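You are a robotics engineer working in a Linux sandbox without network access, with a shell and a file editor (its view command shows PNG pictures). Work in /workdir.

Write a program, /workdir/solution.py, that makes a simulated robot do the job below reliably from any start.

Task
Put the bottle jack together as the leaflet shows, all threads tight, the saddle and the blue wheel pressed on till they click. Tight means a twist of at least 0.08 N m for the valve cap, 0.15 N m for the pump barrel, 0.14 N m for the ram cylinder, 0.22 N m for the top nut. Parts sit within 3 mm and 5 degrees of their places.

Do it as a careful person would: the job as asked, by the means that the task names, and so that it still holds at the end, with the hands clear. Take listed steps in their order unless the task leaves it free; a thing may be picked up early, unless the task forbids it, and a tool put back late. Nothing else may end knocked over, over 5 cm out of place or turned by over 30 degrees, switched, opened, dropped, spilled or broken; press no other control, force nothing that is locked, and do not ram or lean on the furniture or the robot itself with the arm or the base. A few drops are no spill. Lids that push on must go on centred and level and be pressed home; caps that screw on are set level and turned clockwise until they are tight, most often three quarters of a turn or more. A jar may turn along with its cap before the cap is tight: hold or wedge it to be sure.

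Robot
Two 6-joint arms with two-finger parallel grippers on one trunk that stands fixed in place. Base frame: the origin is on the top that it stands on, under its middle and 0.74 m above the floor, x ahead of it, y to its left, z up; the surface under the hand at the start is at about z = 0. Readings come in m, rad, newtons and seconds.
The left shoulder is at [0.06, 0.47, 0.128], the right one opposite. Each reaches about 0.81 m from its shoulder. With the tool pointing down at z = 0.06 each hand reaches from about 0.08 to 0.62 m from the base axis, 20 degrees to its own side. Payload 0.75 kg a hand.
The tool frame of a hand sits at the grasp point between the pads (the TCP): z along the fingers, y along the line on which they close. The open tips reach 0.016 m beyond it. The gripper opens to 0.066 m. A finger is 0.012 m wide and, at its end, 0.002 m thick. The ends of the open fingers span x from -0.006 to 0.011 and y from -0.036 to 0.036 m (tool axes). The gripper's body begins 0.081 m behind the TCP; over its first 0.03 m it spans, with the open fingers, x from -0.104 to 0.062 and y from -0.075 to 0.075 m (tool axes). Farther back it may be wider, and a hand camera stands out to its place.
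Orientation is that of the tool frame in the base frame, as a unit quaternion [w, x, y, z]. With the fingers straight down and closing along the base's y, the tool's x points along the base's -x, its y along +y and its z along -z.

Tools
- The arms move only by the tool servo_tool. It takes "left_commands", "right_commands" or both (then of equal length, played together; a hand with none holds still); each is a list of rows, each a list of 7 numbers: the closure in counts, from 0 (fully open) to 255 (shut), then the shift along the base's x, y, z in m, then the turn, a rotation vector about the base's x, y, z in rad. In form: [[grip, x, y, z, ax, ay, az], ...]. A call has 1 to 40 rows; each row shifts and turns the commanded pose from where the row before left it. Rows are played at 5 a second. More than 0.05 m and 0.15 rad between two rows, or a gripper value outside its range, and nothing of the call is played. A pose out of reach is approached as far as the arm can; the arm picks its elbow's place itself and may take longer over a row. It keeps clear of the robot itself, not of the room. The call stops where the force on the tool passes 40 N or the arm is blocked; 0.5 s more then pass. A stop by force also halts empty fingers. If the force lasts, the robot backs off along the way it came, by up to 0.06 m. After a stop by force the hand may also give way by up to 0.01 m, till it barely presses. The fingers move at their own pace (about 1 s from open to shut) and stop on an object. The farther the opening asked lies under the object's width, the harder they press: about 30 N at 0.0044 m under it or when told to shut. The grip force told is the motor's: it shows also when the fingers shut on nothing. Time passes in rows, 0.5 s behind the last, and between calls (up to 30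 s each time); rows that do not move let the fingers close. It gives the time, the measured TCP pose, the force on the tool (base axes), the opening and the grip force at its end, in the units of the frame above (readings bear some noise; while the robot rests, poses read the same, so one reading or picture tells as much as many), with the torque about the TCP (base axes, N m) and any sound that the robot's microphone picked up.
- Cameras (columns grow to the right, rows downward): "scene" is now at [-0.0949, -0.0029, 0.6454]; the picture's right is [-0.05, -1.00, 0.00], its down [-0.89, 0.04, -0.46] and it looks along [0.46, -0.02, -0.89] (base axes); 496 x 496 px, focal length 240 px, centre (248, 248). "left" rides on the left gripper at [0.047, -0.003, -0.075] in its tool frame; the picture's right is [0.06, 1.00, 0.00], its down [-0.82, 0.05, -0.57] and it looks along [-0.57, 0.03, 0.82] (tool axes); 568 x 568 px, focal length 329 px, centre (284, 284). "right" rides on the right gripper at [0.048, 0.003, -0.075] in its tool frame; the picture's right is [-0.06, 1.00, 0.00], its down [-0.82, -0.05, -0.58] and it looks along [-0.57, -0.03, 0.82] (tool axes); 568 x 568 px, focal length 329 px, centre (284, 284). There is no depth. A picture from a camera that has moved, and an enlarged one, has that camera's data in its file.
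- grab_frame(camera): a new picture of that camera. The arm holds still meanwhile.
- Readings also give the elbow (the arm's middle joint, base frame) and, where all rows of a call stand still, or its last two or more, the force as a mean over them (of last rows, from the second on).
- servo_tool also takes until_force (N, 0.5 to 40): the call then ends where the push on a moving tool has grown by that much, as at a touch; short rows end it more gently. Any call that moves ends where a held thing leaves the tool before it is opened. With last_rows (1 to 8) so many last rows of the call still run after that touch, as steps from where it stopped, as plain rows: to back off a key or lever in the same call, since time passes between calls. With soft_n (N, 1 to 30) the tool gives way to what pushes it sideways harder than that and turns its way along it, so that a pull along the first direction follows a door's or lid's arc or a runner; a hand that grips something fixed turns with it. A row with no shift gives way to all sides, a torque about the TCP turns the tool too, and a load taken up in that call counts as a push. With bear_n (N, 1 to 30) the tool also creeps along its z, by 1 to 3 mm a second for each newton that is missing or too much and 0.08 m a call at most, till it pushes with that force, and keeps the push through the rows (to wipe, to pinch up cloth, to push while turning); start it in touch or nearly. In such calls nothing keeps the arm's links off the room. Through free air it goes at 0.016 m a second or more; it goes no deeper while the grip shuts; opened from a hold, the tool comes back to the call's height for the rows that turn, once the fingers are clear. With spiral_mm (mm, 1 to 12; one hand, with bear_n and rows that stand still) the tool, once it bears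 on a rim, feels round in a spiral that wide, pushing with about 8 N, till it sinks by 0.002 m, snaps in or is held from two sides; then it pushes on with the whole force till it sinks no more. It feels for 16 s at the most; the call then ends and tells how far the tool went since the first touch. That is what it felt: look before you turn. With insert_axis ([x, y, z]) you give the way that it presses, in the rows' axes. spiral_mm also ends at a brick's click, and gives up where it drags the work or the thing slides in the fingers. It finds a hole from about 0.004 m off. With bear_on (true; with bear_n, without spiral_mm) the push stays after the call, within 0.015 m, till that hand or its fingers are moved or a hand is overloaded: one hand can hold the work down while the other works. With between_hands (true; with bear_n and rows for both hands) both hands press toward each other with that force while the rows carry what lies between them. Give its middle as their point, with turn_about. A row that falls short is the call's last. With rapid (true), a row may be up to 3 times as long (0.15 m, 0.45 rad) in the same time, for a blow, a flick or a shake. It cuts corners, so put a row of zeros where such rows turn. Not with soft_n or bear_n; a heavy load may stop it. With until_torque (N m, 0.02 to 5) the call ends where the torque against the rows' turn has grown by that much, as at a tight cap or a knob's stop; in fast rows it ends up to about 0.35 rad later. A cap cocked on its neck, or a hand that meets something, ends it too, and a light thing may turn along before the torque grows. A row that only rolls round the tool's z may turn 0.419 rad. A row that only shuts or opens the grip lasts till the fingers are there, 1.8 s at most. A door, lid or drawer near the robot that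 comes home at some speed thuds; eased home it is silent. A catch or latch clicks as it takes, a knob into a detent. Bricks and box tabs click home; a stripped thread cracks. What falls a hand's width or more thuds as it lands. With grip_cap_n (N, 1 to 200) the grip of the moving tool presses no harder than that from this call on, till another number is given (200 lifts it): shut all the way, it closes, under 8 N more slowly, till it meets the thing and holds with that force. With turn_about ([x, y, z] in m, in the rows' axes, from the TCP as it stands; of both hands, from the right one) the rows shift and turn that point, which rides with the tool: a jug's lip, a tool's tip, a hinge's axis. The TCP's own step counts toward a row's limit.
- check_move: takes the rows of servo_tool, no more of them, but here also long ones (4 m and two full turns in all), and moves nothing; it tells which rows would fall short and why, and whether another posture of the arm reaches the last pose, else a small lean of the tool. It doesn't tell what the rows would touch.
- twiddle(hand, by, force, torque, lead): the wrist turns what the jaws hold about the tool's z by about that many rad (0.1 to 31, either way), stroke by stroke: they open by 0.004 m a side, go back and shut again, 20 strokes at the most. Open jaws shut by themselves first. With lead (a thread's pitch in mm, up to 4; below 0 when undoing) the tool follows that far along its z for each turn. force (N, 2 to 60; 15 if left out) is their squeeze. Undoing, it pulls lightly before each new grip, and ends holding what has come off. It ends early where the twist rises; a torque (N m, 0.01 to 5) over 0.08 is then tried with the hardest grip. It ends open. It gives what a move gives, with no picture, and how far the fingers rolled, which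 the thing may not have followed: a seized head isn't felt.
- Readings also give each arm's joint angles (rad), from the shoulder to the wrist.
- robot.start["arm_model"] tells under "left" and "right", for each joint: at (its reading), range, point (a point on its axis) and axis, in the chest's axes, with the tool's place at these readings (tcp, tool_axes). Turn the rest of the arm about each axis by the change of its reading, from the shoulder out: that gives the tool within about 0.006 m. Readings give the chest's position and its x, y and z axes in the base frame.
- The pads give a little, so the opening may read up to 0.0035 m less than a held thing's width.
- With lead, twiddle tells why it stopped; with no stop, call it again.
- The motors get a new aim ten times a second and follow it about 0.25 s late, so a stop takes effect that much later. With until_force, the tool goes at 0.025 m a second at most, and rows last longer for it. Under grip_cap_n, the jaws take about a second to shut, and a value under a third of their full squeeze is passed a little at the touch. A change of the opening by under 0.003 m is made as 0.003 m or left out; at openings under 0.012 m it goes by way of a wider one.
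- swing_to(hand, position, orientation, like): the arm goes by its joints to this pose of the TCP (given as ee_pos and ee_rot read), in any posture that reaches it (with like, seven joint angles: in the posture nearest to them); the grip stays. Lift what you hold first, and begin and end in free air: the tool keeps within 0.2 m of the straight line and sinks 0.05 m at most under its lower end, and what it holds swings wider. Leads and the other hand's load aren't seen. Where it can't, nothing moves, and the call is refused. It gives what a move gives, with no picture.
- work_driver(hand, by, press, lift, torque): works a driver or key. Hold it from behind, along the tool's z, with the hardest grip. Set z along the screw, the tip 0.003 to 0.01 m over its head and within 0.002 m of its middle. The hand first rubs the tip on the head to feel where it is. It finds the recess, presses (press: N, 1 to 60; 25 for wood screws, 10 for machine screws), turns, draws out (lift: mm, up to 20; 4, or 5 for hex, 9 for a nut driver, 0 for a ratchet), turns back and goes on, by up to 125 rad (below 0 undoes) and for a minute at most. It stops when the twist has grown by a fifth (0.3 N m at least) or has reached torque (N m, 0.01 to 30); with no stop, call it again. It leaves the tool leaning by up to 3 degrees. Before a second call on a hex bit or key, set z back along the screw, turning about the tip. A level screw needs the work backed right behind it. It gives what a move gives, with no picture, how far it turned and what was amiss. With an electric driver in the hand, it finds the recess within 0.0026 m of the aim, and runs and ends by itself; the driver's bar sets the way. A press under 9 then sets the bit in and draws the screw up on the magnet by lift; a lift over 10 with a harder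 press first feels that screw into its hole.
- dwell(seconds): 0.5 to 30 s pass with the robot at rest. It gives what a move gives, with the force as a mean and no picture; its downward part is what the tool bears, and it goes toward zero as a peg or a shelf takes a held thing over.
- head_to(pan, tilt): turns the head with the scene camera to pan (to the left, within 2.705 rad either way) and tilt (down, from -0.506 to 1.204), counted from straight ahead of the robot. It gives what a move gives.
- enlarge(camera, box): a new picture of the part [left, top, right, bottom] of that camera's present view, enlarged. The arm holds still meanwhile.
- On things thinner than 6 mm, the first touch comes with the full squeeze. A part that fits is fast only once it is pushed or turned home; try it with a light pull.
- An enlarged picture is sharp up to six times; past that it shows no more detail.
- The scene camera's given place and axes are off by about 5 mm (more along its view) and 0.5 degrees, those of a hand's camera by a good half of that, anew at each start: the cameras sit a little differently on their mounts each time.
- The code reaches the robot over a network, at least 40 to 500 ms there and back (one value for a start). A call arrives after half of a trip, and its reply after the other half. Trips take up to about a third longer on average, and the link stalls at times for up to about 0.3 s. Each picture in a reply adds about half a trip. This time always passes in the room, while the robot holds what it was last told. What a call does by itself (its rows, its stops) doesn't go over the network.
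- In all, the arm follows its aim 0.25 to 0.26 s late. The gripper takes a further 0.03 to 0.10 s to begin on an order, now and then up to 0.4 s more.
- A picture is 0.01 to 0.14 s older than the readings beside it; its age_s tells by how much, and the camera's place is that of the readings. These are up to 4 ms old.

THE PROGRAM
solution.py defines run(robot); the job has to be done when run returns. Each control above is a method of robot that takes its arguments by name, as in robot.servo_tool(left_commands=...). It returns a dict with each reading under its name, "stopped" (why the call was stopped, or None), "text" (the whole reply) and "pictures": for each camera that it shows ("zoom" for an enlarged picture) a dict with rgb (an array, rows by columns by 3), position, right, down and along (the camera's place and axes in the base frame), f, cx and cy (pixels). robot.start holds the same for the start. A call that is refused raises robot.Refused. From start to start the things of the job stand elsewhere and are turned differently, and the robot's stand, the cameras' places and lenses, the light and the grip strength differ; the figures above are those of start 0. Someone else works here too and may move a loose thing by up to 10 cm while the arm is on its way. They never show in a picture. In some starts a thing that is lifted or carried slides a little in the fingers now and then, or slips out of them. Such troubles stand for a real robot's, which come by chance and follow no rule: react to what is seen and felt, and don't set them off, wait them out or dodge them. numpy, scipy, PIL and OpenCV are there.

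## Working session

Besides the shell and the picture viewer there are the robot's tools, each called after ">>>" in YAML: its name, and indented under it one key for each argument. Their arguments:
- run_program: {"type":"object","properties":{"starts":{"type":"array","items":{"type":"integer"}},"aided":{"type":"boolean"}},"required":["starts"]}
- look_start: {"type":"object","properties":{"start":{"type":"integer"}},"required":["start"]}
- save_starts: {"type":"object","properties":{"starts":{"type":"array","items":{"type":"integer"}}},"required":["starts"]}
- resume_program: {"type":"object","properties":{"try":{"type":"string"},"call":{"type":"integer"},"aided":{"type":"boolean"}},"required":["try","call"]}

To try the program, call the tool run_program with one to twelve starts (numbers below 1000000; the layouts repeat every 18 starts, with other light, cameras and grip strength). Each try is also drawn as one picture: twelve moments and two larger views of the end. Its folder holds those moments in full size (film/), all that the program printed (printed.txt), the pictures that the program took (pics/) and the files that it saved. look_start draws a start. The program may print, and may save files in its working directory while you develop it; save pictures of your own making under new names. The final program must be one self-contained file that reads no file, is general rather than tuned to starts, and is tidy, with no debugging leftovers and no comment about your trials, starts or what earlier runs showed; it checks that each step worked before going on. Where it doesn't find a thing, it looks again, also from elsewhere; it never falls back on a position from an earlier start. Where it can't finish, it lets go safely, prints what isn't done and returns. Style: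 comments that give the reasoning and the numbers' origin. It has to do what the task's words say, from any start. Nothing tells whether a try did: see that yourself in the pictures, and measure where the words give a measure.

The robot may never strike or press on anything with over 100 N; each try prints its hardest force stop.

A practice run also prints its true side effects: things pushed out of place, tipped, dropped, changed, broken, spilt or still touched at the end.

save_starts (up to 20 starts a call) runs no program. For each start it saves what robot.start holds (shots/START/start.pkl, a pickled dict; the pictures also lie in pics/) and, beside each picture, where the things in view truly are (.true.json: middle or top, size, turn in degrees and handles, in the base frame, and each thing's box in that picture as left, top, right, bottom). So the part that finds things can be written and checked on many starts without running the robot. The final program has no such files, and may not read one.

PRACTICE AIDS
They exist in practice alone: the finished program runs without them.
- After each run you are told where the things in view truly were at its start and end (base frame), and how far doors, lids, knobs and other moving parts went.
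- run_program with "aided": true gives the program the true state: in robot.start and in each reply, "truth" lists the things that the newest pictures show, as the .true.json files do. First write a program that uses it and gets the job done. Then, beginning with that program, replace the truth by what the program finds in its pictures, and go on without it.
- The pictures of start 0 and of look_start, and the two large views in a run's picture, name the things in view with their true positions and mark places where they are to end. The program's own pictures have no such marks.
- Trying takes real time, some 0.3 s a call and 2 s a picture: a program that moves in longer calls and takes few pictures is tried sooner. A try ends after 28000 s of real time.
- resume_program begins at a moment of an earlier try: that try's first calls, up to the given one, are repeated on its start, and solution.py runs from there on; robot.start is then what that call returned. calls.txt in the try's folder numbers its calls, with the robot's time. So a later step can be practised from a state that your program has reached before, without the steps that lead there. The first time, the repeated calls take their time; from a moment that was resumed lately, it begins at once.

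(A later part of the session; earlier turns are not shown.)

```bash
cd /workdir/dev; cat m6*.py
```

```text
# ---------------------------------------------------------------- keeping clear

def link_solid(a, b, radius):
    length = np.linalg.norm(b - a)
    return rod(FINGER, radius, -30, length / MM + 30, at=a / MM, rot=swing(Z, (b - a) / length))


def arm_bodies(arm):
    elbow, wrist, T = links(arm.shoulder, arm.q)
    return [(PALM + finger_solids(round(arm.width / MM)), T),
            ([link_solid(arm.shoulder[:3, 3], elbow, 60), link_solid(elbow, wrist, 40)], np.eye(4))]


# The mast with its foot, and the arms' pedestals.
STAND = [rod(FINGER, 50, 0, 55), box(FINGER, -200, 32, -32, 32, 0, 700),
         *(rod(FINGER, radius, 0, top, at=(60, y, 0)) for y in (470, -470) for radius, top in ((103, 20), (76, 100), (66, 170)))]


# The robot keeps its hands this far from its shoulders' axes, and refuses to go on otherwise.
GUARDS = [rod(FINGER, 88, 40, 190, at=(60, y, 0)) for y in (470, -470)]


@functools.lru_cache(64)
def hand_skin(width):
    """Points on the hand in the tool's axes, each with the room that it wants beyond that of the tips."""
    points = np.vstack([s.skin((3.5 if k % 4 == 0 else 8) * MM) for k, s in enumerate(finger_solids(width))]
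                       + [s.skin(12 * MM) for s in PALM])
    return points, np.interp(points[:, 2], [-0.08, 0.0], [4 * MM, 0])


class Room:
    """What an arm must keep clear of: the table, the robot's stand and a list of bodies."""

    def __init__(self, arm, bodies):
        self.shoulder = arm.shoulder
        self.solids = [(solid, inv(T)) for solids, T in [(STAND + GUARDS, np.eye(4)), *bodies] for solid in solids]
        self.centres = np.array([carry(inv(back), solid.centre) for solid, back in self.solids])
        self.radii = np.array([solid.radius for solid, _ in self.solids])

    def gap(self, points, wants=0.0, enough=0.04, table=True):
        """The least distance of points from anything, less what each wants; at most enough."""
        wants = np.broadcast_to(wants, len(points))
        least = min(enough, np.min(points[:, 2] - wants)) if table else enough
        low, high = (points - wants[:, None]).min(axis=0), (points + wants[:, None]).max(axis=0)
        away = np.linalg.norm(self.centres - np.clip(self.centres, low, high), axis=1) - self.radii
        for k in np.argsort(away):
            if away[k] > max(least, 0):
                break
            solid, back = self.solids[k]
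            least = min(least, np.min(solid.gaps(carry(back, points)) - wants))
        return least

    def clearance(self, q, width, load=None, enough=0.04, tips=True, table=True):
        """How much room the arm has at these joint angles. load holds points that ride with the tool."""
        elbow, wrist, T = links(self.shoulder, q)
        points, wants = hand_skin(round(width / MM))
        if not tips:
            points, wants = points[points[:, 2] < 0], wants[points[:, 2] < 0]
        points = carry(T, points)
        least = self.gap(points, wants, enough, table)
        least = self.gap(np.linspace(elbow, wrist, 8), 0.045, least)
        if load is not None:
            least = self.gap(carry(T, load), 0, least)
        # With the wrist bent far, the bracket on the hand can meet the arm's own forearm.
        # That needs no margin, so its gap counts tenfold.
        back = unit(elbow - wrist)
        nearest = wrist + np.maximum((points - wrist) @ back, 0.105)[:, None] * back
        least = min(least, 10 * (np.linalg.norm(points - nearest, axis=1).min() - 0.045))
        return least

    def way(self, start, goal, width, load=None, margin=0.025, steady=False):
        """Joint angles that lead from start to goal through free air, or None. Two trees of free
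        steps grow toward each other from the ends. Near an end that has less room than the margin,
        so much less is asked. A steady way tilts the hand no more than its ends ask for."""
        ends = [(q, min(self.clearance(q, width, load), margin) - 1.5 * MM) for q in (start, goal)]
        # How far the hand gets by a radian of each joint, roughly.
        lever = np.array([0.5, 0.5, 0.4, 0.2, 0.25, 0.1])
        spare = min(0, leeway(start), leeway(goal)) - 0.01

        def leg(a, b):
            shares = np.linspace(0, 1, int(np.linalg.norm((b - a) * lever) / 0.012) + 2)
            if not steady:
                return a + np.outer(shares, b - a)
            A, B = tool_at(self.shoulder, a), tool_at(self.shoulder, b)
            return np.array([joints_for(self.shoulder, between(A, B, share)) for share in shares])

        def free(a, b):
            steps = leg(a, b)
            if min(map(leeway, steps)) < spare or np.abs(np.diff(steps, axis=0)).max() > 0.5:
                return False
            for k in sorted(range(1, len(steps)), key=lambda k: -(k & -k)):
                need = min(margin, *(room + 0.15 * np.linalg.norm((steps[k] - end) * lever) for end, room in ends))
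                if self.clearance(steps[k], width, load, need) < need:
                    return False
            return True

        def shortened(way):
            for _ in range(2):
                legs = [leg(a, b) for a, b in zip(way, way[1:])]
                way = [q for steps in legs for q in (steps[0], steps[len(steps) // 2])] + [way[-1]]
                short, k = [way[0]], 0
                while k < len(way) - 1:
                    k = next((j for j in range(len(way) - 1, k + 1, -1) if free(way[k], way[j])), k + 1)
                    short.append(way[k])
                way = short
            return np.vstack([leg(a, b)[1:] for a, b in zip(way, way[1:])])

        if free(start, goal):
            return leg(start, goal)[1:]
        chance = np.random.default_rng(0)
        trees = [[(start, None)], [(goal, None)]]
        for n in range(600):
            mine, other = trees[n % 2], trees[1 - n % 2]
            centre = between(tool_at(self.shoulder, mine[0][0]), tool_at(self.shoulder, other[0][0]), chance.random() ** 2)
            spread = 0.03 + n * 0.0004
            T = shifted(centre, chance.normal(size=3) * spread + Z * 2 * spread)
            if steady:
                q = joints_for(self.shoulder, pose(T[:3, 3], turn(Z * chance.normal() * 12 * spread) @ T[:3, :3]))
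            else:
                q = np.clip(joints_for(self.shoulder, T) + chance.normal(size=6) * spread * [0, 1, 1, 2, 4, 4], LOWEST, HIGHEST)
            nodes = [min(tree, key=lambda node: np.linalg.norm((node[0] - q) * lever)) for tree in (mine, other)]
            if leeway(q) >= 0 and free(nodes[0][0], q):
                mine.append((q, nodes[0]))
                if free(nodes[1][0], q):
                    way = [q]
                    for node in nodes:
                        way.reverse()
                        while node:
                            way.append(node[0])
                            node = node[1]
                    return shortened(way if n % 2 == 0 else way[::-1])
        return None
```

```bash
cd /workdir/dev; cat m8*.py
```

```text
# ---------------------------------------------------------------- where to take hold

PAD = np.array([2, 0, 10]) * MM   # the middle of the pads' flat ends, in the tool's axes

# For each kind: its width between the fingers and the places along its axis at which it may be taken,
# in mm, the best first. They leave the fingertips clear of what the part goes into.
HOLDS = {
    "valve": (10.6, [22.5, 13]), "cap": (28.1, [15, 10]), "washer": (26.5, [1.5]), "barrel": (25, [32, 22]),
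    "seal": (4.5, [4]), "cylinder": (30.7, [100, 62]), "ram": (22, [126, 80]), "tank": (49, [72, 50]),
    "nut": (46.2, [14]), "wheel": (24, [11.5, 6]), "saddle": (31, [10.5, 6]), "spring": (22, [14.5, 10]),
    "plunger": (25, [40]), "lever": (15.8, [52]), "pin": (20, [46]), "handle": (22, [95]), "base": (2 * FORK, [40]),
}
RINGS = ("washer", "seal")
FLUSH = 7   # the place at which a ring is taken from the bare table: the fingertips are level with its underside
# The twist that the task asks for in N m, and the thread's pitch in mm.
SCREWED = {"cap": (0.08, 1.5), "barrel": (0.15, 1.5), "cylinder": (0.14, 2), "nut": (0.22, 2)}
# Weight in N and height of its middle in mm, of the parts heavy enough to swivel between the fingers.
HEAVY = {"cylinder": (3.3, 57), "ram": (4.1, 70), "tank": (3.2, 45), "nut": (2.3, 12), "lever": (2.0, 50), "handle": (1.6, 85)}
WALL = 24.6   # a seal squashes in a grip across it, so it is taken by its wall, this many mm from its middle
# A hand that leans outward by more than a finger's back slopes, 26 degrees, gets down beside the cylinder. It has the
# wall, 4 mm wide and 5 high, by two corners then, and the nearer it squeezes along their diagonal the less the wall rolls.
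CANT = 38 * DEG
CLICKED = ("wheel", "saddle")
SHORT = ("cap", "nut", "wheel", "saddle", "spring")
# A hold: the place on the part's axis and the hand's lean about the line on which the fingers close; for a seal,
# how far off its axis the pads are and how the hand leans outward from there; for a part
# that lies too low for the fingertips, how far over its axis the pads' middle is.
Hold = collections.namedtuple("Hold", "station lean aside cant rise", defaults=(0, 0, 0, 0))
# Lines of sight over the part of a hand's picture that the fingers leave free.
SIGHTS = unit([(x, y, 1) for x in np.linspace(-0.75, 0.75, 9) for y in np.linspace(-0.75, -0.05, 5)])


def opening(width):
    """How far the fingers open to leave a part. Inside a seal there is little room, but its wall must be free to tip over."""
    return min(OPEN, width + (0.006 if width < 0.0075 else 0.01))


def stroke(kind):
    """By how much the hand turns to and fro when it screws; beside the barrel the post is in the way."""
    return 0.56 if kind == "barrel" else np.pi / 3


class Seat:
    """A part's place in the base's axes. It comes from the side that way points to, and starts to
    go in depth before it; from clear before it on, the hand is free to go any way. A light push
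    leaves it short of its place by the length of a thread or a catch, or, for a thin ring, by what
    the fingertips stand out."""

    def __init__(self, kind, at, depth, clear=0, short=0, axis=Z, way=None, stand_off=0):
        self.kind, self.T = kind, pose(np.array(at) * MM, swing(Z, axis))
        self.entry = shifted(self.T, axis * stand_off * MM)
        self.depth, self.clear, self.short = depth * MM, max(depth, clear) * MM, short * MM
        self.way = axis if way is None else way
        self.solids = [solid.placed(self.T) for solid in SHAPE[kind]]


# The leaflet's steps 2 to 17.
STEPS = [
    *(Seat("valve", (*port, PLATE), 13.7) for port in PORTS),
    *(Seat("cap", (*port, 23.5), 8.2, 18, short=4.5) for port in PORTS),
    Seat("washer", (*STUD, PLATE), 12.8, short=5),
    Seat("barrel", (*STUD, 20.3), 10.5, short=4.5),
    Seat("seal", (*RING, PLATE), 15, short=15),
    Seat("cylinder", (*RING, PLATE), 11.2, short=6),
    Seat("ram", (*RING, PLATE), 115),
    Seat("tank", (*RING, 23), 30, 141),
    Seat("seal", (*RING, 109), 4.5, 55.5, short=4.5),
    Seat("nut", (*RING, 114.5), 18.5, 50, short=8),
    Seat("wheel", (*WHEEL_STUD, 22.3), 10.4, short=3),
    Seat("saddle", (*RING, 154.5), 9.5, short=3),
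    Seat("spring", (*STUD, 56), 5),
    Seat("plunger", (*STUD, 40.5), 20.5, 36),
    Seat("lever", (14, 0, PIVOT[2]), 17.5, axis=X, way=Z, stand_off=3.5),
    Seat("pin", (PIVOT[0], 19.5, PIVOT[2]), 34, axis=-Y),
    Seat("handle", (83, 0, PIVOT[2]), 38, axis=X),
]


def drawn_back(tool, by):
    return nudged(tool, [0, 0, -by, 0, 0, 0])


def hold_on(hold, roll=0):
    """The tool's pose in a part's axes. With no lean it comes from the part's far end."""
    on_axis = pose((0, 0, hold.station * MM), turn(Z * roll) @ DOWN) @ pose(-X * np.sign(hold.lean) * hold.rise * MM, Y * hold.lean)
    return on_axis @ pose(Y * hold.aside * MM, X * hold.cant) @ pose(-PAD)


def rolls(kind, seated):
    """The turns about its axis at which a part can be held. Only square to the post can the hand work the barrel."""
    return np.arange(0, FULL, HALF if kind == "lever" or kind == "barrel" and seated else FULL / 6 if kind == "nut" else 15 * DEG)


def ways_to_hold(kind, T):
    """The holds on a part that lies at T, each with what it costs to take a lesser place on the part."""
    flush = kind in RINGS and T[2, 3] < 0.01
    rise = 3.5 if kind == "valve" and abs(T[2, 2]) < 0.5 else 0
    # To turn a short part over, the hand has to lean less to the side of its bracket than to that of its camera.
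    between_steps = [side * lean for side in (1, -1) for lean in (37.5, 52.5, 127.5, 142.5) if kind in SHORT]
    holds = [(Hold(station, lean * DEG, aside, rise=rise), 0.2 * rank) for lean in sorted([*range(-165, 181, 15), *between_steps], key=abs)
             for rank, station in enumerate([FLUSH] if flush else HOLDS[kind][1]) for aside in ((WALL, -WALL) if kind == "seal" else (0,))]
    # A canted hand has the middle of the wall 1.3 mm beyond that of its pads, so that the tips stand out little.
    return holds + [(Hold(2.5 + 1.3 * np.cos(CANT), 0, side * (WALL + 1.3 * np.sin(CANT)), side * CANT), 0)
                    for side in (1, -1) if kind == "seal" and not flush]


class Site:
    """A pose at which a part lies, or is to be set, and how well each arm can hold it there."""

    def __init__(self, rooms, kind, T, seat=None, base=None):
        self.rooms, self.kind, self.T, self.seat, self.base = rooms, kind, T, seat, base
        self.width = HOLDS[kind][0] * MM
        self.known = {}

    def stations(self, tool):
        """The poses that the tool passes, from the hold on outward."""
        if self.seat is not None:
            out = self.base.T[:3, :3] @ self.seat.way
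            last = 0 if self.kind in SCREWED or self.kind in CLICKED else self.seat.short
            way = [shifted(tool, out * d) for d in (last, self.seat.depth, self.seat.clear + 0.02)]
            return way + [drawn_back(way[0], 0.045)]
        return [tool, drawn_back(tool, 0.03), drawn_back(tool, 0.07), shifted(tool, Z * 0.04)]

    def strain(self, arm, tool):
        """How awkward that pose of the tool is for the arm, and its joint angles on the way out."""
        tilt = np.arccos(np.clip(-tool[2, 2], -1, 1))
        askew = abs(tool[2, 1]) > 0.1 and self.kind != "seal"
        if askew or tilt > 70 * DEG or (self.seat and self.kind in SCREWED and tilt > 5 * DEG):
            return np.inf, None
        way = np.array([arm.joints(T) for T in self.stations(tool)])
        if self.seat and self.kind in SCREWED:
            way = np.vstack([way, way[0] + np.outer([-0.5, 0.5], np.eye(6)[5]) * stroke(self.kind)])
        spare = min(map(leeway, way))
        # A load makes the arm hang, so that its aim is straighter than the elbow is.
        weight, bend = HEAVY.get(self.kind, (0, 0))[0], way[:, 2].min() - CRANK
        if spare < 0 or bend < 0.4 + 0.05 * weight or np.abs(way - way[0]).max() > 1.5:
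            return np.inf, None
        stretch = (1 + 3 * weight) * max(0, 0.95 - bend) ** 2
        # The weights that the elbow, the wrist and the tool bring to bear on the shoulder, which stalls at some 12 N m.
        elbow, wrist, _ = links(arm.shoulder, way[0])
        levers = (np.array([elbow, wrist, tool[:3, 3]]) - arm.shoulder[:3, 3]) @ turn(Z * way[0][0]) @ X
        stretch += 2 * max(0, levers @ [9.3, 8.8, 3.9 + weight] - 10.5) ** 2
        # A pose at which something went wrong before is shunned, so that the next try is a different one.
        stretch += 0.4 * sum(np.linalg.norm(row_between(T, tool) * [1, 1, 1, 0.12, 0.12, 0.12]) < 0.06 for T in arm.mishaps)
        # A leaning hand sees the ram end on, and would not notice if it hung askew.
        leaning = 3 if self.seat and self.kind == "ram" else 0.6 if self.kind == "seal" else 1
        return leaning * tilt ** 2 + stretch + 0.03 * abs(way[0][5]) + 3 * max(0, 0.15 - spare), way

    def squeeze(self, arm, way):
        """How little room the hand has on that way. The fingertips may come closer to things than the rest."""
        room, least = self.rooms[arm], 0.012
        width = opening(self.width) if self.seat else min(OPEN, self.width + 0.008)
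        for q in way:
            least = room.clearance(q, width, enough=least, tips=False)
            if least < 1.5 * MM:
                return np.inf
        tips = min(room.clearance(way[0], w, enough=0.008) for w in (width, self.width))
        if tips < (-1.5 * MM if self.seat else 0):
            return np.inf
        return 0.5 * (1 - least / 0.012) ** 2 + 0.25 * (1 - tips / 0.008) ** 2

    def admits(self, arm, tool):
        """Whether the arm reaches that pose of the tool, and has room there."""
        way = [arm.joints(T) for T in self.stations(tool)]
        return min(map(leeway, way)) > 0 and self.squeeze(arm, way) < np.inf

    def blindness(self, arm, tool):
        """How badly the hand's camera sees the base when the part is about to go in."""
        if self.seat is None:
            return 0
        camera = self.stations(tool)[1] @ arm.mount
        far = cast([(self.base.solids, inv(camera) @ self.base.T)], SIGHTS)[0]
        near = np.mean(far < 0.07)
        return 2 * near + max(0, 0.5 - 1.5 * (np.mean(far < np.inf) - near))

    def best(self, arm, hold):
        """The least cost of a hold over the rolls about the part's axis, and the tool's pose for it."""
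        if (arm, hold) not in self.known:
            best = np.inf, None
            weight, height = HEAVY.get(self.kind, (0, 0))
            # The pads bear a twist of some 0.06 N m.
            if weight * abs(hold.station - height) * MM * np.hypot(*self.T[:2, 2]) < 0.06:
                tools = [self.T @ hold_on(hold, roll) for roll in rolls(self.kind, self.seat)]
                for (cost, way), tool in sorted(((self.strain(arm, T), T) for T in tools), key=lambda offer: offer[0][0]):
                    if cost >= best[0] - 0.01:
                        break
                    cost += self.blindness(arm, tool)
                    if cost < best[0]:
                        best = min(best, (cost + self.squeeze(arm, way), tool), key=lambda offer: offer[0])
            self.known[arm, hold] = best
        return self.known[arm, hold]

    def workable(self, bound=np.inf):
        return any(self.best(arm, hold)[0] + extra < bound for hold, extra in ways_to_hold(self.kind, self.T) for arm in self.rooms)


def direct(arm, start, goal):
    """Whether the joints let the hand go straight from over one pose to over another. If not, a leaning
    hand may have to tilt on its way, and a heavy load swivels then."""
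    way = np.array([arm.joints(shifted(between(start, goal, share), Z * 0.04)) for share in np.linspace(0, 1, 12)])
    return min(map(leeway, way)) > 0 and np.abs(np.diff(way, axis=0)).max() < 1


class Move:
    """The easiest way to take a part from one site to another, if there is one under the bound."""

    def __init__(self, start, goal, bound=np.inf):
        self.start, self.goal, self.cost = start, goal, np.inf
        for (hold, cost), arm in itertools.product(ways_to_hold(start.kind, start.T), start.rooms):
            for site in sorted((start, goal), key=lambda site: not site.known):
                if cost < min(bound, self.cost):
                    cost += site.best(arm, hold)[0]
            if cost < min(bound, self.cost):
                take, leave = start.best(arm, hold)[1], goal.best(arm, hold)[1]
                if start.kind in HEAVY and hold.lean and not direct(arm, take, leave):
                    cost += 1.2
                if cost < min(bound, self.cost):
                    self.cost, self.arm, self.hold, self.take, self.leave = cost, arm, hold, take, leave


def cheapest(moves):
    return min(moves, key=lambda move: move.cost)


def rooms_of(bench, bodies):
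    return {arm: Room(arm, bodies) for arm in bench.arms.values()}


def sites_of(rooms, thing):
    """A loose thing's site; two, if it lies and either end may go first."""
    flips = [overturned(EITHER_WAY[thing.kind])] if thing.either_way and abs(thing.T[2, 2]) < 0.5 else []
    return [Site(rooms, thing.kind, thing.T @ flip) for flip in [np.eye(4), *flips]]


def seat_site(rooms, seat, base):
    return Site(rooms, seat.kind, base.T @ seat.entry, seat, base)


def stages(rooms, kind, near, lift=0.0):
    """Sites on the table at which a part can be set down: at eight spots with room around them, near to given points."""
    room = next(iter(rooms.values()))
    grid = [np.array([x, y, 0]) for x in np.arange(0.1, 0.55, 0.025) for y in np.arange(-0.4, 0.41, 0.025)]
    gaps = [room.gap(p + np.outer([0.02, 0.08], Z), enough=0.1, table=False) for p in grid]
    merits = [gap - 0.1 * min(np.linalg.norm(p - n) for n in near) - 0.1 * abs(p[1]) for p, gap in zip(grid, gaps)]
    spots = []
    for k in np.argsort(merits)[::-1]:
        if gaps[k] > 0.035 and len(spots) < 8 and all(np.linalg.norm(grid[k] - p) > 0.07 for p in spots):
            spots.append(grid[k])
    rests = [rest for rest, _ in RESTS[kind] if rest[2, 2] > -0.5 and carry(rest, skin_of(kind))[:, 2].min() < 5 * MM]
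    poses = [pose(spot + Z * lift, Z * yaw) @ rest for spot in spots for rest in rests
             for yaw in (np.arange(0, FULL, 45 * DEG) if abs(rest[2, 2]) < 0.5 else [0])]
    return [Site(rooms, kind, T) for T in poses if room.gap(carry(T, skin_of(kind)), table=False) > 0.02]


def rack_sites(bench, rooms):
    """The free places for a seal on the rack."""
    poses = [rack.T @ pose(np.array(at) * MM) @ RESTS[kind][0][0] for rack in bench.fixtures[1:] for kind, at in RACK if kind == "seal"]
    return [Site(rooms, "seal", T) for T in poses if all(np.linalg.norm(thing.centre - T[:3, 3]) > 0.04 for thing in bench.loose)]


def first_move(bench, thing, seat):
    """The first move of the easiest route to the seat, if there is one. A part that lies the wrong way, or out of
    reach of the arm that can fit it, is set down on the table on the way, once or twice;
    a seal also on its rack, as a canted hand can't take it from the table."""
    rooms = rooms_of(bench, bench.bodies(without=[thing]))
    starts, goal = sites_of(rooms, thing), seat_site(rooms, seat, bench.base)
    best = cheapest(Move(start, goal) for start in starts)
    least, stop = best.cost, 1.5   # a stop on the way costs as much as a tool that leans by 70 degrees
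    if least < stop + 0.5:
        return best
    reached, leading = [], []
    stops = rack_sites(bench, rooms) * (thing.kind == "seal") + stages(rooms, thing.kind, [thing.centre, bench.base.centre])
    for stage in sorted(stops, key=lambda stage: -stage.T[2, 2]):
        if least < 3.5 * stop and stage.T[2, 2] < 0.5 < goal.T[2, 2]:
            break
        first = cheapest(Move(start, stage, least - stop) for start in starts)
        last = Move(stage, goal, least - stop)
        reached, leading = reached + [first], leading + [last]
        detour = sum(np.linalg.norm((stage.T - end.T)[:2, 3]) for end in (starts[0], goal)) - np.linalg.norm((goal.T - thing.T)[:2, 3])
        if first.cost + stop + last.cost + detour < least:
            best, least = first, first.cost + stop + last.cost + detour
    for first, last in sorted(itertools.product(reached, leading), key=lambda pair: pair[0].cost + pair[1].cost):
        ends = first.cost + last.cost + 2 * stop
        if least > max(3.5 * stop, ends) and Move(first.goal, last.start, least - ends).cost < least - ends:
            return first
    return best if least < np.inf else None


def blocker(bench, thing, seat):
    """The loose part, if any, that keeps the hands from a thing or from its seat."""
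    for where in [thing.centre] + ([carry(bench.base.T, seat.T[:3, 3])] if seat else []):
        near = sorted((t for t in bench.loose if t is not thing), key=lambda t: np.linalg.norm((t.centre - where)[:2]))
        for count in range(min(len(near), 6) + 1):
            rooms = rooms_of(bench, bench.bodies(without=[thing, *near[:count]]))
            sites = sites_of(rooms, thing) if np.array_equal(where, thing.centre) else [seat_site(rooms, seat, bench.base)]
            if any(site.workable() for site in sites):
                if count:
                    return near[count - 1]
                break
    return None


def move_aside(bench, thing, places):
    """The move that takes a thing out of the way, and a hand's width from the base at each of its places, or None."""
    bodies = bench.bodies(without=[thing])
    spots = stages(rooms_of(bench, bodies + [([box(RED, -110, 110, -70, 70, 0, 60)], B) for B in places]
                            + [([rod(RED, 50, 0, 60)], upright(thing.T))]), thing.kind, [thing.centre])
    rooms = rooms_of(bench, bodies)
    starts, best = sites_of(rooms, thing), None
    for spot in spots:
        move = cheapest(Move(start, Site(rooms, thing.kind, spot.T), best.cost if best else np.inf) for start in starts)
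        if move.cost < np.inf:
            best = move
    return best


# ---------------------------------------------------------------- where the base is to stand

def handle_room(bench, B):
    """How much room the handle has on its way into a base at B."""
    seat = STEPS[-1]
    axis = carry(B @ seat.T, np.outer(np.linspace(0.02, 0.165 + seat.clear + 0.024, 12), Z))
    return Room(bench.arms["left"], [thing.body for thing in bench.fixtures]).gap(axis, 0.012)


def suits(bench, B, bound):
    """Whether all steps that are left can be done on a base at B, none with a cost over the bound.
    Rings can't be handed over, as they are hard to take from the bare table."""
    if handle_room(bench, B) < 0.008:
        return False
    base = Thing("base", B)
    rings = [thing for thing in bench.loose if thing.kind in RINGS and thing.T[2, 3] > 0.01]
    for n, seat in reversed(list(enumerate(bench.to_fit))):
        base.fitted = bench.base.fitted + [solid for earlier in bench.to_fit[:n] for solid in earlier.solids]
        rooms = rooms_of(bench, [thing.body for thing in [base, *bench.fixtures]])
        site = seat_site(rooms, seat, base)
        if not site.workable(bound) or any(Move(Site(rooms, ring.kind, ring.T), site, bound).cost > bound
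                                           for ring in rings if ring.kind == seat.kind):
            log("unsuited", seat.kind, B[:2, 3], yaw_of(B) / DEG)
            return False
    return True


class Slide:
    """The easiest way to slide the base to a goal, held low on its post. It is too heavy to be lifted."""

    def __init__(self, bench, goal):
        self.goal, self.cost = goal, np.inf
        self.places = [between(bench.base.T, goal, share) for share in np.linspace(0, 1, 7)]
        fixed = [thing.body for thing in bench.fixtures]
        sites = [Site(rooms_of(bench, fixed + [(bench.base.solids, B)]), "base", B) for B in self.places]
        for arm, lean, roll in itertools.product(bench.arms.values(), range(-45, 46, 15), range(0, 360, 90)):
            hold = pose(X * 22 * MM) @ hold_on(Hold(HOLDS["base"][1][0], lean * DEG), roll * DEG)
            strains, ways = zip(*(site.strain(arm, site.T @ hold) for site in sites))
            # Pulling takes the arm's strength as a load does, so it keeps its elbow bent.
            if max(strains) < np.inf and np.abs(np.diff([way[0] for way in ways], axis=0)).max() < 1:
                cost = max(strains) + 6 * max(0, 0.95 + CRANK - min(way[0][2] for way in ways)) ** 2
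                if cost < self.cost:
                    cost += max(site.squeeze(arm, way) for site, way in zip(sites, ways))
                if cost < self.cost:
                    self.cost, self.arm, self.hold, self.ways = cost, arm, hold, ways

    def in_the_way(self, bench):
        """The loose things that the base or the hand would meet."""
        def meets_hand(thing):
            room = Room(self.arm, [thing.body])
            return any(room.clearance(q, 0.05, enough=0.008) < 0.008 for q in [*self.ways[0], *self.ways[-1], *(w[0] for w in self.ways)])

        return [thing for thing in bench.loose if swept(self.places, carry(thing.T, skin_of(thing.kind))).any() or meets_hand(thing)]


def swept(places, points):
    """Which points come within 12 mm of the base's plate at one of its places."""
    return np.any([np.all(np.abs(carry(inv(B), points)[:, :2]) < [0.099, 0.059], axis=1) for B in places], axis=0)


def best_slide(bench):
    """The least slide after which the base suits all steps well, if there is one. The left arm has to reach the
    base's middle with a bent elbow, as the rings are on its side. A part that is in the way counts like 8 cm of sliding."""
    start, room = bench.base.T, Room(bench.arms["left"], [thing.body for thing in bench.fixtures])
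    rack = next((thing.centre for thing in bench.loose if thing.kind in RINGS), start[:3, 3])
    shoulder = bench.nearer_arm(rack).shoulder[:3, 3]
    skins = [carry(thing.T, skin_of(thing.kind)[::3]) for thing in bench.loose]
    rim, offers = np.array([(x, y, 10) for x, y in rounded(87, 47, 12)] + [(x, y, 10) for x in (-40, 0, 40) for y in (-47, 47)]) * MM, []
    for dx, dy, yaw in itertools.product(np.arange(-0.2, 0.21, 0.025), np.arange(-0.2, 0.21, 0.025), np.arange(-120, 121, 15) * DEG):
        B = shifted(start, [dx, dy, 0]) @ pose(rot=Z * yaw)
        if 0.28 < np.linalg.norm((carry(B, [RING[0] * MM, 0, 0]) - shoulder)[:2]) < 0.475 and handle_room(bench, B) > 0.03:
            places = [between(start, B, share) for share in np.linspace(0, 1, 5)]
            if room.gap(np.vstack([carry(place, rim) for place in places[1:]]), table=False) > 0.015:
                hits = np.add.reduceat(swept(places, np.vstack(skins)), np.cumsum([0] + [len(skin) for skin in skins[:-1]]))
                length = np.hypot(dx, dy) + 0.08 * abs(yaw)
                offers.append((length + 0.08 * np.count_nonzero(hits), length, B))
    best, least = None, np.inf
    for guess, length, B in sorted(offers, key=lambda offer: offer[0])[:80]:
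        if guess < least - 0.01:
            slide = Slide(bench, B)
            cost = length + 0.08 * len(slide.in_the_way(bench)) if slide.cost < np.inf else np.inf
            if cost < least - 0.01 and suits(bench, B, 1.35):
                best, least = slide, cost
    return best
```

```bash
cd /workdir/dev; sed -n 1,420p m9*.py
```

```text
# ---------------------------------------------------------------- handling things

SPRINGINESS = 0.87 * MM   # how far the aim lies beyond a touch for each newton
TIPS = np.array([3, 0, 16.6]) * MM   # the middle between the fingertips, in the tool's axes


class Hands(Bench):
    """Taking things up, setting them down and sliding the base."""

    def lookout(self, arm, thing, tool):
        """Joint angles from which to look at a thing before it is taken: on the way in, unless the
        view from there is too flat or too close to tell where it lies."""
        room, poses = self.room(arm), [drawn_back(tool, 0.07)]
        for far, lean in itertools.product((0.19, 0.25), (0, 0.3, -0.3, 0.6, -0.6)):
            rot = turn(tool[:3, 1] * lean) @ swing(tool[:3, 2], -Z) @ tool[:3, :3]
            poses.append(pose(thing.centre - rot @ carry(arm.mount, [0, -0.2 * far, far]), rot))
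        for T in poses:
            camera, q = T @ arm.mount, arm.joints(T)
            seen = carry(inv(camera) @ thing.T, skin_of(thing.kind))
            if (unit(thing.centre - camera[:3, 3])[2] < -0.7 and np.mean(np.abs(seen[:, :2] / seen[:, 2:]).max(axis=1) < 0.8) > 0.9
                    and (T is poses[0] or leeway(q) > 0 and room.clearance(q, OPEN) > 0.015)):
                return q
        return arm.joints(poses[0])

    def refind(self, arm, thing, tool):
        """Correct a loose thing's pose from a picture by the hand that is to take it."""
        solids = SHAPE[thing.kind]
        self.travel(arm, self.lookout(arm, thing, tool))
        for again in (False, True):
            pic = self.go_and_look(arm, thing.centre, 0.22) if again else arm.look()
            if pic is None:
                break
            others = seen_by(pic, self.bodies(without=[thing])) + arm.in_view()
            reach = 0.025 * pic.f / np.linalg.norm(thing.centre - pic.T[:3, 3])
            score, T = settle(pic, solids, thing.T, reach, others)
            # From afar, the ends of these are hard to tell apart.
            if thing.kind in ("barrel", "lever", "ram") and abs(T[2, 2]) < 0.5:
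                other_way = settle(pic, solids, spun(solids, T, HALF), 6, others)
                log("other way", other_way[0])
                if other_way[0] > score + 0.02:
                    score, T = other_way
            log("refind", thing.kind, score, (T - thing.T)[:3, 3] * 1e3, turn_of(T @ inv(thing.T))[2] / DEG, pic=pic, kind=thing.kind, T=T, width=arm.width, mount=arm.mount)
            # From the side, the ram may be seen before the leaflet, which is as grey as it is.
            if score > (0.72 if thing.kind == "ram" and not again else 0.62):
                thing.T = T
                return
        self.loose.remove(thing)
        self.refuted.append(thing)
        raise Trouble("the %s is not where it was" % thing.kind)

    @staticmethod
    def seal_in_hand(arm, pic, held, twists, slide):
        """How well a seal is seen near that pose in the fingers, and its pose there. It may have
        slid by some mm, and rolled about its wall by about one of these angles, far side up."""
        fingers, pads = arm.in_view(load=False), inv(held) @ pose(PAD)

        def fitted(start, twist, swivel, reaches):
            T = prior = start @ pads @ pose(rot=np.array([twist, swivel, 0]) * DEG) @ inv(pads)
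            for reach in reaches:
                T, share, _ = fit(pic, SHAPE["seal"], T, [slide * MM] * 3 + [5 * DEG] * 3, fingers, reach, prior, pads)
            return share, T

        trials = [fitted(inv(arm.mount) @ held, -np.sign(held[1, 3]) * twist, 0, (12, 7, 4)) for twist in twists]
        # The fit is apt to catch on the wrong one of the ring's close edges, which leaves the share under 0.68.
        for _ in range(4):
            share, T = max(trials, key=lambda trial: trial[0])
            trials += [fitted(T, *turns, (7, 4)) for turns in ((5, 0), (-5, 0), (0, 6), (0, -6)) if share < 0.68]
        log("seal in hand", share, arm.width * 1e3, step_between(pose(PAD), arm.mount @ T @ pads) * ([1e3] * 3 + [1 / DEG] * 3), pic=pic, kind="seal", held=held, seen=arm.mount @ T, mount=arm.mount, width=arm.width)
        return share, arm.mount @ T

    def check_seal(self, arm, pic):
        """Correct the seal's pose in the fingers, and tell whether it has left the one that it was meant to have."""
        thing, held = arm.load
        share, seen = self.seal_in_hand(arm, pic, held, (0, 10, 20, 30, 40), 2)
        arm.load = thing, seen if share > 0.55 else held
        return share < 0.55 or seen[:3, 2] @ inv(hold_on(arm.hold))[:3, 2] < np.cos(12 * DEG)

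    def check_load(self, arm, pic):
        """Correct the load's pose in the fingers, and tell whether it has swivelled between
        them. It is taken to have moved only where that fits the picture clearly better."""
        thing, held = arm.load
        if thing.kind == "seal":
            return self.check_seal(arm, pic)
        prior, pads, fingers = inv(arm.mount) @ held, inv(held) @ pose(PAD), arm.in_view(load=False)
        solids = SHAPE[thing.kind]

        whole = Outline(pic, solids, prior, fingers).weight.sum() + 1e-9

        def fitted(start, slide, swivel, reaches):
            T, doubt = start, [slide * MM, min(slide, 1.2) * 0.6 * MM, slide * MM, min(swivel, 1) * DEG, swivel * DEG, min(swivel, 1) * DEG]
            for reach in reaches:
                T, share, _ = fit(pic, solids, T, doubt, fingers, reach, start, pads)
            # A quarter of any outline finds edges by chance, and a pose that shows less of it proves less.
            return (share - 0.25) * min(1, Outline(pic, solids, T, fingers).weight.sum() / whole), T

        first, trials = fitted(prior, 0.7, 0.4, (6, 4)), [fitted(prior, 3, 3 if heavy(arm) else 1, (20, 10, 4))]
        # The flutes on the wheel's rim would pass for its edges at a swivel.
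        if first[0] < 0.35 and arm.jolted and thing.kind != "wheel":
            trials += [fitted(prior @ pads @ pose(rot=Y * swivel * DEG) @ inv(pads), 2, 6, (10, 4)) for swivel in range(-40, 41, 8)]
        elif first[0] < 0.35:
            trials += [fitted(shifted(prior, -pic.T[2, :3] * by), 3, 1, (10, 4)) for by in (0.005, 0.01)]
        second = max(trials, key=lambda trial: trial[0])
        seen = arm.mount @ (second if second[0] > first[0] + 0.08 else first)[1]
        log("load", thing.kind, arm.jolted, arm.width * 1e3, *[(round(s, 2), step_between(pose(PAD), arm.mount @ T @ pads) * ([1e3] * 3 + [1 / DEG] * 3)) for s, T in (first, second)], pic=pic, kind=thing.kind, held=held, seen=seen, mount=arm.mount, width=arm.width)
        arm.load = thing, seen
        swivel = wrap(np.arctan2(seen[0, 2], -seen[2, 2]) - arm.hold.lean)
        if abs(swivel) > 5 * DEG:
            arm.hold = arm.hold._replace(lean=arm.hold.lean + swivel)
        return abs(swivel) > 5 * DEG

    def check_base(self, arm, pic, earlier=None):
        """Correct the base's place. Gives its pose as seen from here, which takes in what the arm's own is still
        off by. From close up there may be too little of it to see; what was seen just before then holds."""
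        others = seen_by(pic, self.bodies(without=[self.base])) + arm.in_view()
        T = prior = inv(pic.T) @ self.base.T
        if len(Outline(pic, self.base.solids, T, others).points) < 60:
            log("base out of view")
            return self.base.T
        for reach in (12, 5):
            T, share, _ = fit(pic, self.base.solids, T, [4 * MM, 4 * MM, 1.5 * MM, 0.3 * DEG, 0.3 * DEG, 2 * DEG], others, reach, prior)
        seen = pic.T @ T
        log("base", share, step_between(self.base.T, seen) * ([1e3] * 3 + [1 / DEG] * 3), pic=pic, Tc=T, mount=arm.mount, width=arm.width, n=len(self.to_fit))
        if share < 0.35:
            if earlier is None:
                raise Trouble("the base is not where it was")
            return earlier
        self.base.T = upright(seen)
        return seen

    def close_on(self, arm, tool, kind, without=()):
        """Go in to a hold, with the fingers as far open as there is room for, and close them."""
        width, room = HOLDS[kind][0] * MM, self.room(arm, without)
        way = [arm.joints(drawn_back(tool, by)) for by in (0, 0.015)]
        arm.open_to(width + next((more for more in (0.018, 0.013) if all(
            room.clearance(q, min(OPEN, width + more), enough=MM, table=False) >= MM for q in way)), 0.008))
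        if arm.off(drawn_back(tool, 0.07), TIPS) > 0.022:
            self.travel(arm, arm.joints(drawn_back(tool, 0.07)))
        arm.line_to(drawn_back(tool, 0.025))
        arm.settle_at(drawn_back(tool, 0.025), 2.5 * MM)
        arm.settle_at(tool, 0.8 * MM)
        arm.settle_at(tool, 1.5 * MM)
        log("at hold", step_between(tool, arm.T) * 1e3)
        if kind in RINGS and arm.hold.station == FLUSH:
            self.bear(arm, -Z, 2)
        # Under the full squeeze the fingers' edges would sink into a seal; 2 mm under its width gives some 12 N.
        arm.grip(0 if kind != "seal" else 0.004 if arm.hold.cant else 0.0025)
        log("gripped", arm.width * 1e3, step_between(tool, arm.T) * 1e3)

    def pick(self, thing, move):
        """Take a thing up, unless it turns out to lie so differently that the
        move has to be planned anew. A seal that hangs askew is put back."""
        arm, width = move.arm, HOLDS[thing.kind][0] * MM
        thing.T, arm.hold, arm.jolted = move.start.T, move.hold, False
        self.park(self.other(arm))
        arm.open_to(width + 0.018)
        self.refind(arm, thing, move.take)
        hold = inv(move.start.T) @ move.take
        site = Site({arm: self.room(arm, [thing])}, thing.kind, thing.T)
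        strain, way = site.strain(arm, thing.T @ hold)
        if strain == np.inf or site.squeeze(arm, way) == np.inf or np.linalg.norm(turn_of(inv(move.start.T) @ thing.T)) > 0.5:
            return False
        self.close_on(arm, thing.T @ hold, thing.kind, [thing])
        self.loose.remove(thing)
        self.lifted.add(thing.kind)
        if abs(arm.width - width) > min(3.5 * MM, 0.7 * width):
            raise Trouble("the fingers did not close on the %s" % thing.kind)
        held = inv(arm.T) @ thing.T
        # The fingers have brought it into the middle between them.
        arm.load = thing, shifted(held, -Y * carry(held, carry(hold, PAD))[1])
        self.ease(arm)
        # The first millimetres go slowly and straight, off the washer's peg and clear of the neighbours.
        start = arm.T
        for height in (0.006, 0.013):
            arm.step_to(shifted(start, Z * height))
        # Under a load the arm trails its aim by centimetres.
        arm.settle_at(shifted(start, Z * 0.04), 6 * MM)
        if thing.kind == "seal" and self.check_seal(arm, arm.look()):
            self.set_down(arm)
        return arm.load is not None

    def aim(self, arm, S, tool):
        """The tool's pose that puts its load at S, turned about the load's axis so as to be like tool."""
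        thing, held = arm.load
        spin = yaw_of(inv(S) @ tool @ held)
        if thing.kind == "lever":
            spin = np.round(spin / HALF) * HALF
        return S @ pose(rot=Z * spin) @ inv(held)

    def bear(self, arm, way, force, seconds=1.0, **options):
        arm.push = -way[2] * force
        return arm.play([STILL] * round(seconds * 5), bear_n=force, insert_axis=[float(v) for v in way], **options)

    def circle(self, arm, radius):
        """Go once round a small circle with a light push down. The hand trails its aim by some 1.5 mm."""
        angles = np.linspace(0, 1.25 * FULL, 16)
        marks = np.zeros((len(angles) + 2, 6))
        marks[1:-1, :2] = radius * np.c_[np.cos(angles), np.sin(angles)]
        return arm.play(np.diff(marks, axis=0), bear_n=2, insert_axis=[0, 0, -1])

    def press(self, arm, tool, force, done=lambda: False):
        """Press straight down over a pose of the tool, up to a force. Bearing down strays by a millimetre
        for each 4 N, so it goes in steps that take that out. Gives how far over that pose the hand gets."""
        wound = np.zeros(6)
        for _ in range(24):
            if done() or arm.force[2] > force:
                break
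            wound += arm.step_to(shifted(tool, Z * ((arm.T - tool)[2, 3] - 0.003)))
            log("press", (arm.T - tool)[:3, 3] * 1e3, arm.force)
        arm.play([STILL] * 4)
        height = (arm.T - tool)[2, 3]
        arm.shift_aim(-wound)
        return height

    def ease(self, arm):
        """Take the downward push off, so that the hand doesn't lurch when it opens. What the
        reading has beyond the push that was asked for is the joints' friction."""
        push, arm.push = min(arm.force[2], arm.push + 1), 0
        if push > 2:
            arm.play([np.r_[Z * push * SPRINGINESS, 0, 0, 0]])

    def let_go(self, arm):
        self.ease(arm)
        load, arm.load, width = arm.load, None, arm.width
        if load or arm.closure == 255:
            arm.grip(opening(width))
        log("let go", arm.T[:3, 3] * 1e3, arm.force)
        if load and load[0].kind == "seal":
            self.shed_seal(arm, shifted(load[1], Y * np.sign(load[1][1, 3]) * (arm.width - width) / 2))
        self.draw_back(arm)

    def shed_seal(self, arm, held):
        """Rubber may cling to the finger inside it, at that pose. Its weight peels
        it off by and by, so the hand waits at its place till it is seen to be gone."""
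        start = arm.T
        for _ in range(6):
            for by in (0.005, 0.012):
                arm.step_to(drawn_back(start, by))
            share, held = self.seal_in_hand(arm, arm.look(), held, (0, -12, -24, -36), 1)
            if share < 0.6:
                return
            arm.settle_at(start)
            arm.play([STILL] * 40)

    def draw_back(self, arm):
        # The first millimetres go in steps, as the hand strays sideways when it sets off.
        start, room = arm.T, self.room(arm)
        for by in (0.005, 0.012):
            arm.step_to(drawn_back(start, by))
        ends = [q for q in (arm.joints(drawn_back(start, by)) for by in (0.045, 0.065, 0.085)) if leeway(q) > -0.05]
        if ends:
            arm.line_to(tool_at(arm.shoulder, next((q for q in ends if room.clearance(q, arm.width) > 0.012), ends[-1])))

    def put(self, arm, S, tool):
        """Set the load down on the table."""
        thing, _ = arm.load
        self.travel(arm, arm.joints(shifted(self.aim(arm, S, tool), Z * 0.04)))
        self.check_load(arm, arm.look())
        tool = self.aim(arm, S, tool)
        arm.line_to(shifted(tool, Z * 0.012), speed=0.012)
        arm.settle_at(shifted(tool, Z * 0.003), 1.5 * MM)
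        reply = self.bear(arm, -Z, 2, 1.4)
        log("put", state(arm, tool, Z, reply))
        thing.T = shifted(S, ((arm.T @ arm.load[1])[:3, 3] - S[:3, 3]) * [1, 1, 0])
        self.loose.append(thing)
        self.let_go(arm)

    def set_down(self, arm):
        """Set the load down wherever that is easiest. A ring goes back on its rack if it can; on the
        table the fingertips stand out beyond it, and it falls that little."""
        (thing, _), rooms = arm.load, {arm: self.room(arm)}
        racked = [Site(rooms, thing.kind, thing.T)] if thing.kind in RINGS and thing.T[2, 3] > 0.01 else []
        station, lean, _, cant, _ = arm.hold
        lift = (FLUSH - station + 6 * abs(np.sin(lean)) + 8 * abs(np.sin(cant))) * MM if thing.kind in RINGS else 0
        for sites, fall in ((racked, 0), (stages(rooms, thing.kind, [arm.T[:3, 3]], lift), lift)):
            cost, tool, site = min(((*site.best(arm, arm.hold), site) for site in sites),
                                   key=lambda offer: offer[0], default=(np.inf, None, None))
            if cost < np.inf:
                self.put(arm, site.T, tool)
                thing.T = shifted(thing.T, -Z * fall)
                return
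        raise Trouble("there is no place to set the %s down" % thing.kind)

    def rake(self, thing):
        """Push a thing that no hand can take toward free room, with closed fingers. It has to be looked for anew then."""
        skin, centre = carry(thing.T, skin_of(thing.kind)), thing.centre * [1, 1, 0]
        rooms = rooms_of(self, self.bodies(without=[thing]))
        ways = sorted((turn(Z * yaw) for yaw in np.arange(0, FULL, FULL / 16)), key=lambda way: -sum(
            rooms[self.arms["left"]].gap(skin + way @ Y * far, table=False) for far in (0.01, 0.04, 0.06)))
        shares = (0.8, 0.55) if thing.T[2, 2] < -0.5 else (0.55, 0.75)   # what stands on its head is pushed over
        for way, share, cant, lean, roll, arm in itertools.product(ways[:9], shares, (0, 25, -25), (0, 30, -30), (0, HALF), rooms):
            height, (across, along, up) = share * skin[:, 2].max(), ((skin - centre) @ way).T
            # The fingers' backs slope by one in two.
            behind = np.min((along - (up - height) / 2)[(up > height - 2 * MM) & (np.abs(across) < 0.012)], initial=0) - 3 * MM
            tool = pose(centre + way @ [0, behind, height], way @ turn(Z * roll) @ DOWN @ turn(X * cant * DEG) @ turn(Y * lean * DEG)) @ pose(-TIPS)
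            path = [shifted(tool, Z * 0.05), tool, shifted(tool, way @ Y * 0.045)]
            if all(leeway(q) > 0 and rooms[arm].clearance(q, 0, enough=MM) > 0 for q in map(arm.joints, path)):
                log("rake", thing.kind, arm.side, way @ Y, share, cant, lean, roll, behind * 1e3)
                self.park(self.other(arm))
                arm.grip(0.002)
                self.travel(arm, arm.joints(path[0]))
                for by in (0.02, 0):
                    arm.settle_at(shifted(tool, Z * by))
                self.loose.remove(thing)
                arm.line_to(path[2], speed=0.004)
                self.draw_back(arm)
                raise Trouble("the %s had to be pushed out of its corner" % thing.kind)
        raise Trouble("no hand can get at the %s" % thing.kind)

    def set_aside(self, thing, places):
        """Take one step toward getting a thing clear of the base at these places."""
        thing = blocker(self, thing, None) or thing
        move = move_aside(self, thing, places)
        if move is None:
            self.rake(thing)
        log("aside", thing.kind, move.cost, move.arm.side, move.goal.T[:3, 3] * 1e3)
        if self.pick(thing, move):
            self.put(move.arm, move.goal.T, move.leave)

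    def slide_base(self, slide):
        """Pull the base along by its post. The aim is always a centimetre ahead, so it runs on till the base follows."""
        arm = slide.arm
        self.park(self.other(arm))
        arm.open_to(0.05)
        self.travel(arm, arm.joints(drawn_back(self.base.T @ slide.hold, 0.07)))
        start = upright(self.check_base(arm, arm.look()))
        self.close_on(arm, start @ slide.hold, "base")
        if abs(arm.width - HOLDS["base"][0] * MM) > 6 * MM and abs(arm.width - 0.023) > 3.5 * MM:
            raise Trouble("the fingers did not close on the base's post")
        hold, scale = inv(start) @ arm.T, np.array([1, 1, 0, 0, 0, 0.1])
        whole = row_between(start, slide.goal) * scale
        length, wound = np.linalg.norm(whole), np.zeros(6)
        # Pulling up by some 9 N takes that much off the table's friction.
        arm.play([np.r_[Z * 0.008, 0, 0, 0]])
        for _ in range(2):
            for _ in range(10 + int(length / 0.003)):
                self.base.T = upright(arm.T @ inv(hold))
                done = row_between(start, self.base.T) * scale @ whole / length
                if done > length - 0.002:
                    break
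                wound += arm.step_to(between(start, slide.goal, min(1, (max(done, 0) + 0.01) / length)) @ hold)
                log("drag", done * 1e3, step_between(slide.goal, arm.T @ inv(hold)) * ([1e3] * 3 + [1 / DEG] * 3), arm.force, arm.width * 1e3)
            # The post twists in the fingers by some degrees, which has to be made up for.
            pic = arm.look()
            share, seen, _ = self.base_in(pic, arm)
            log("dragged", share, step_between(slide.goal, pic.T @ seen) * ([1e3] * 3 + [1 / DEG] * 3))
            if share > 0.45:
                self.base.T = upright(pic.T @ seen)
                hold = inv(self.base.T) @ arm.T
        arm.shift_aim(-wound)
        arm.play([np.r_[-Z * 0.008, 0, 0, 0]])
        self.let_go(arm)
        self.measure_base()

    def place_base(self):
        """See to it that the base stands where the arms reach all of it and the handle has room."""
        for _ in range(3):
            slide = None if suits(self, self.base.T, 1.7) else best_slide(self)
            if slide is None:
                return
            log("slide", slide.arm.side, slide.cost, (slide.goal - self.base.T)[:2, 3], wrap(yaw_of(slide.goal) - yaw_of(self.base.T)) / DEG, [t.kind for t in slide.in_the_way(self)])
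            for _ in range(12):
                for thing in slide.in_the_way(self)[:1]:
                    self.set_aside(thing, slide.places)
            if slide.in_the_way(self):
                raise Trouble("the base's way can't be cleared")
            self.slide_base(slide)


# ---------------------------------------------------------------- the job

PATIENCE = 7200   # seconds after which no step is tried anew; the job takes about a third of that


class Job(Hands):

    def fetch(self, seat):
        """Take a part for that seat, by way of the table if need be. Gives the arm, and its tool's pose at the seat."""
        for arm in self.arms.values():
            if arm.load:
                site = seat_site({arm: Room(arm, self.bodies())}, seat, self.base)
                cost, tool = site.best(arm, arm.hold) if arm.load[0].kind == seat.kind else (np.inf, None)
                if cost < np.inf:
                    return arm, tool
                self.set_down(arm)
        for _ in range(12):
            things = [thing for thing in self.loose if thing.kind == seat.kind]
            if not things:
                raise Trouble("the %s is not to be seen" % seat.kind)
            thing = min(things, key=lambda thing: np.linalg.norm(thing.centre - self.base.centre))
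            if thing.doubtful:
                self.inspect(thing)
                continue
            other = blocker(self, thing, seat)
            if other:
                self.set_aside(other, [self.base.T])
                continue
            move = first_move(self, thing, seat)
            if move is None:
                self.rake(thing)
            log("plan", seat.kind, move.cost, move.arm.side, "tilts", [round(np.arccos(np.clip(-T[2, 2], -1, 1)) / DEG) for T in (move.take, move.leave)], "to", move.goal.T[:3, 3] * 1e3, "cam", (inv(self.base.T) @ move.leave)[:2, 0], "hold", move.hold)
            if self.pick(thing, move):
                if move.goal.seat:
                    return move.arm, move.leave
                self.put(move.arm, move.goal.T, move.leave)
        raise Trouble("the %s can't be taken" % seat.kind)

    def bring(self, arm, seat, tool):
        """Bring the load to just before its seat. Gives the tool's pose with it seated."""
        out = self.base.T[:3, :3] @ seat.way
        self.park(self.other(arm))
        self.travel(arm, arm.joints(shifted(self.aim(arm, self.base.T @ seat.entry, tool), out * (seat.clear + 0.024))))
        base = None
        for back in (seat.clear + 0.012, seat.depth + 0.002):
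            pic = arm.look()
            swivelled = self.check_load(arm, pic)
            base = self.check_base(arm, pic, base)
            tool = self.aim(arm, base @ seat.entry, tool)
            if swivelled and not seat_site({arm: self.room(arm)}, seat, self.base).admits(arm, tool):
```

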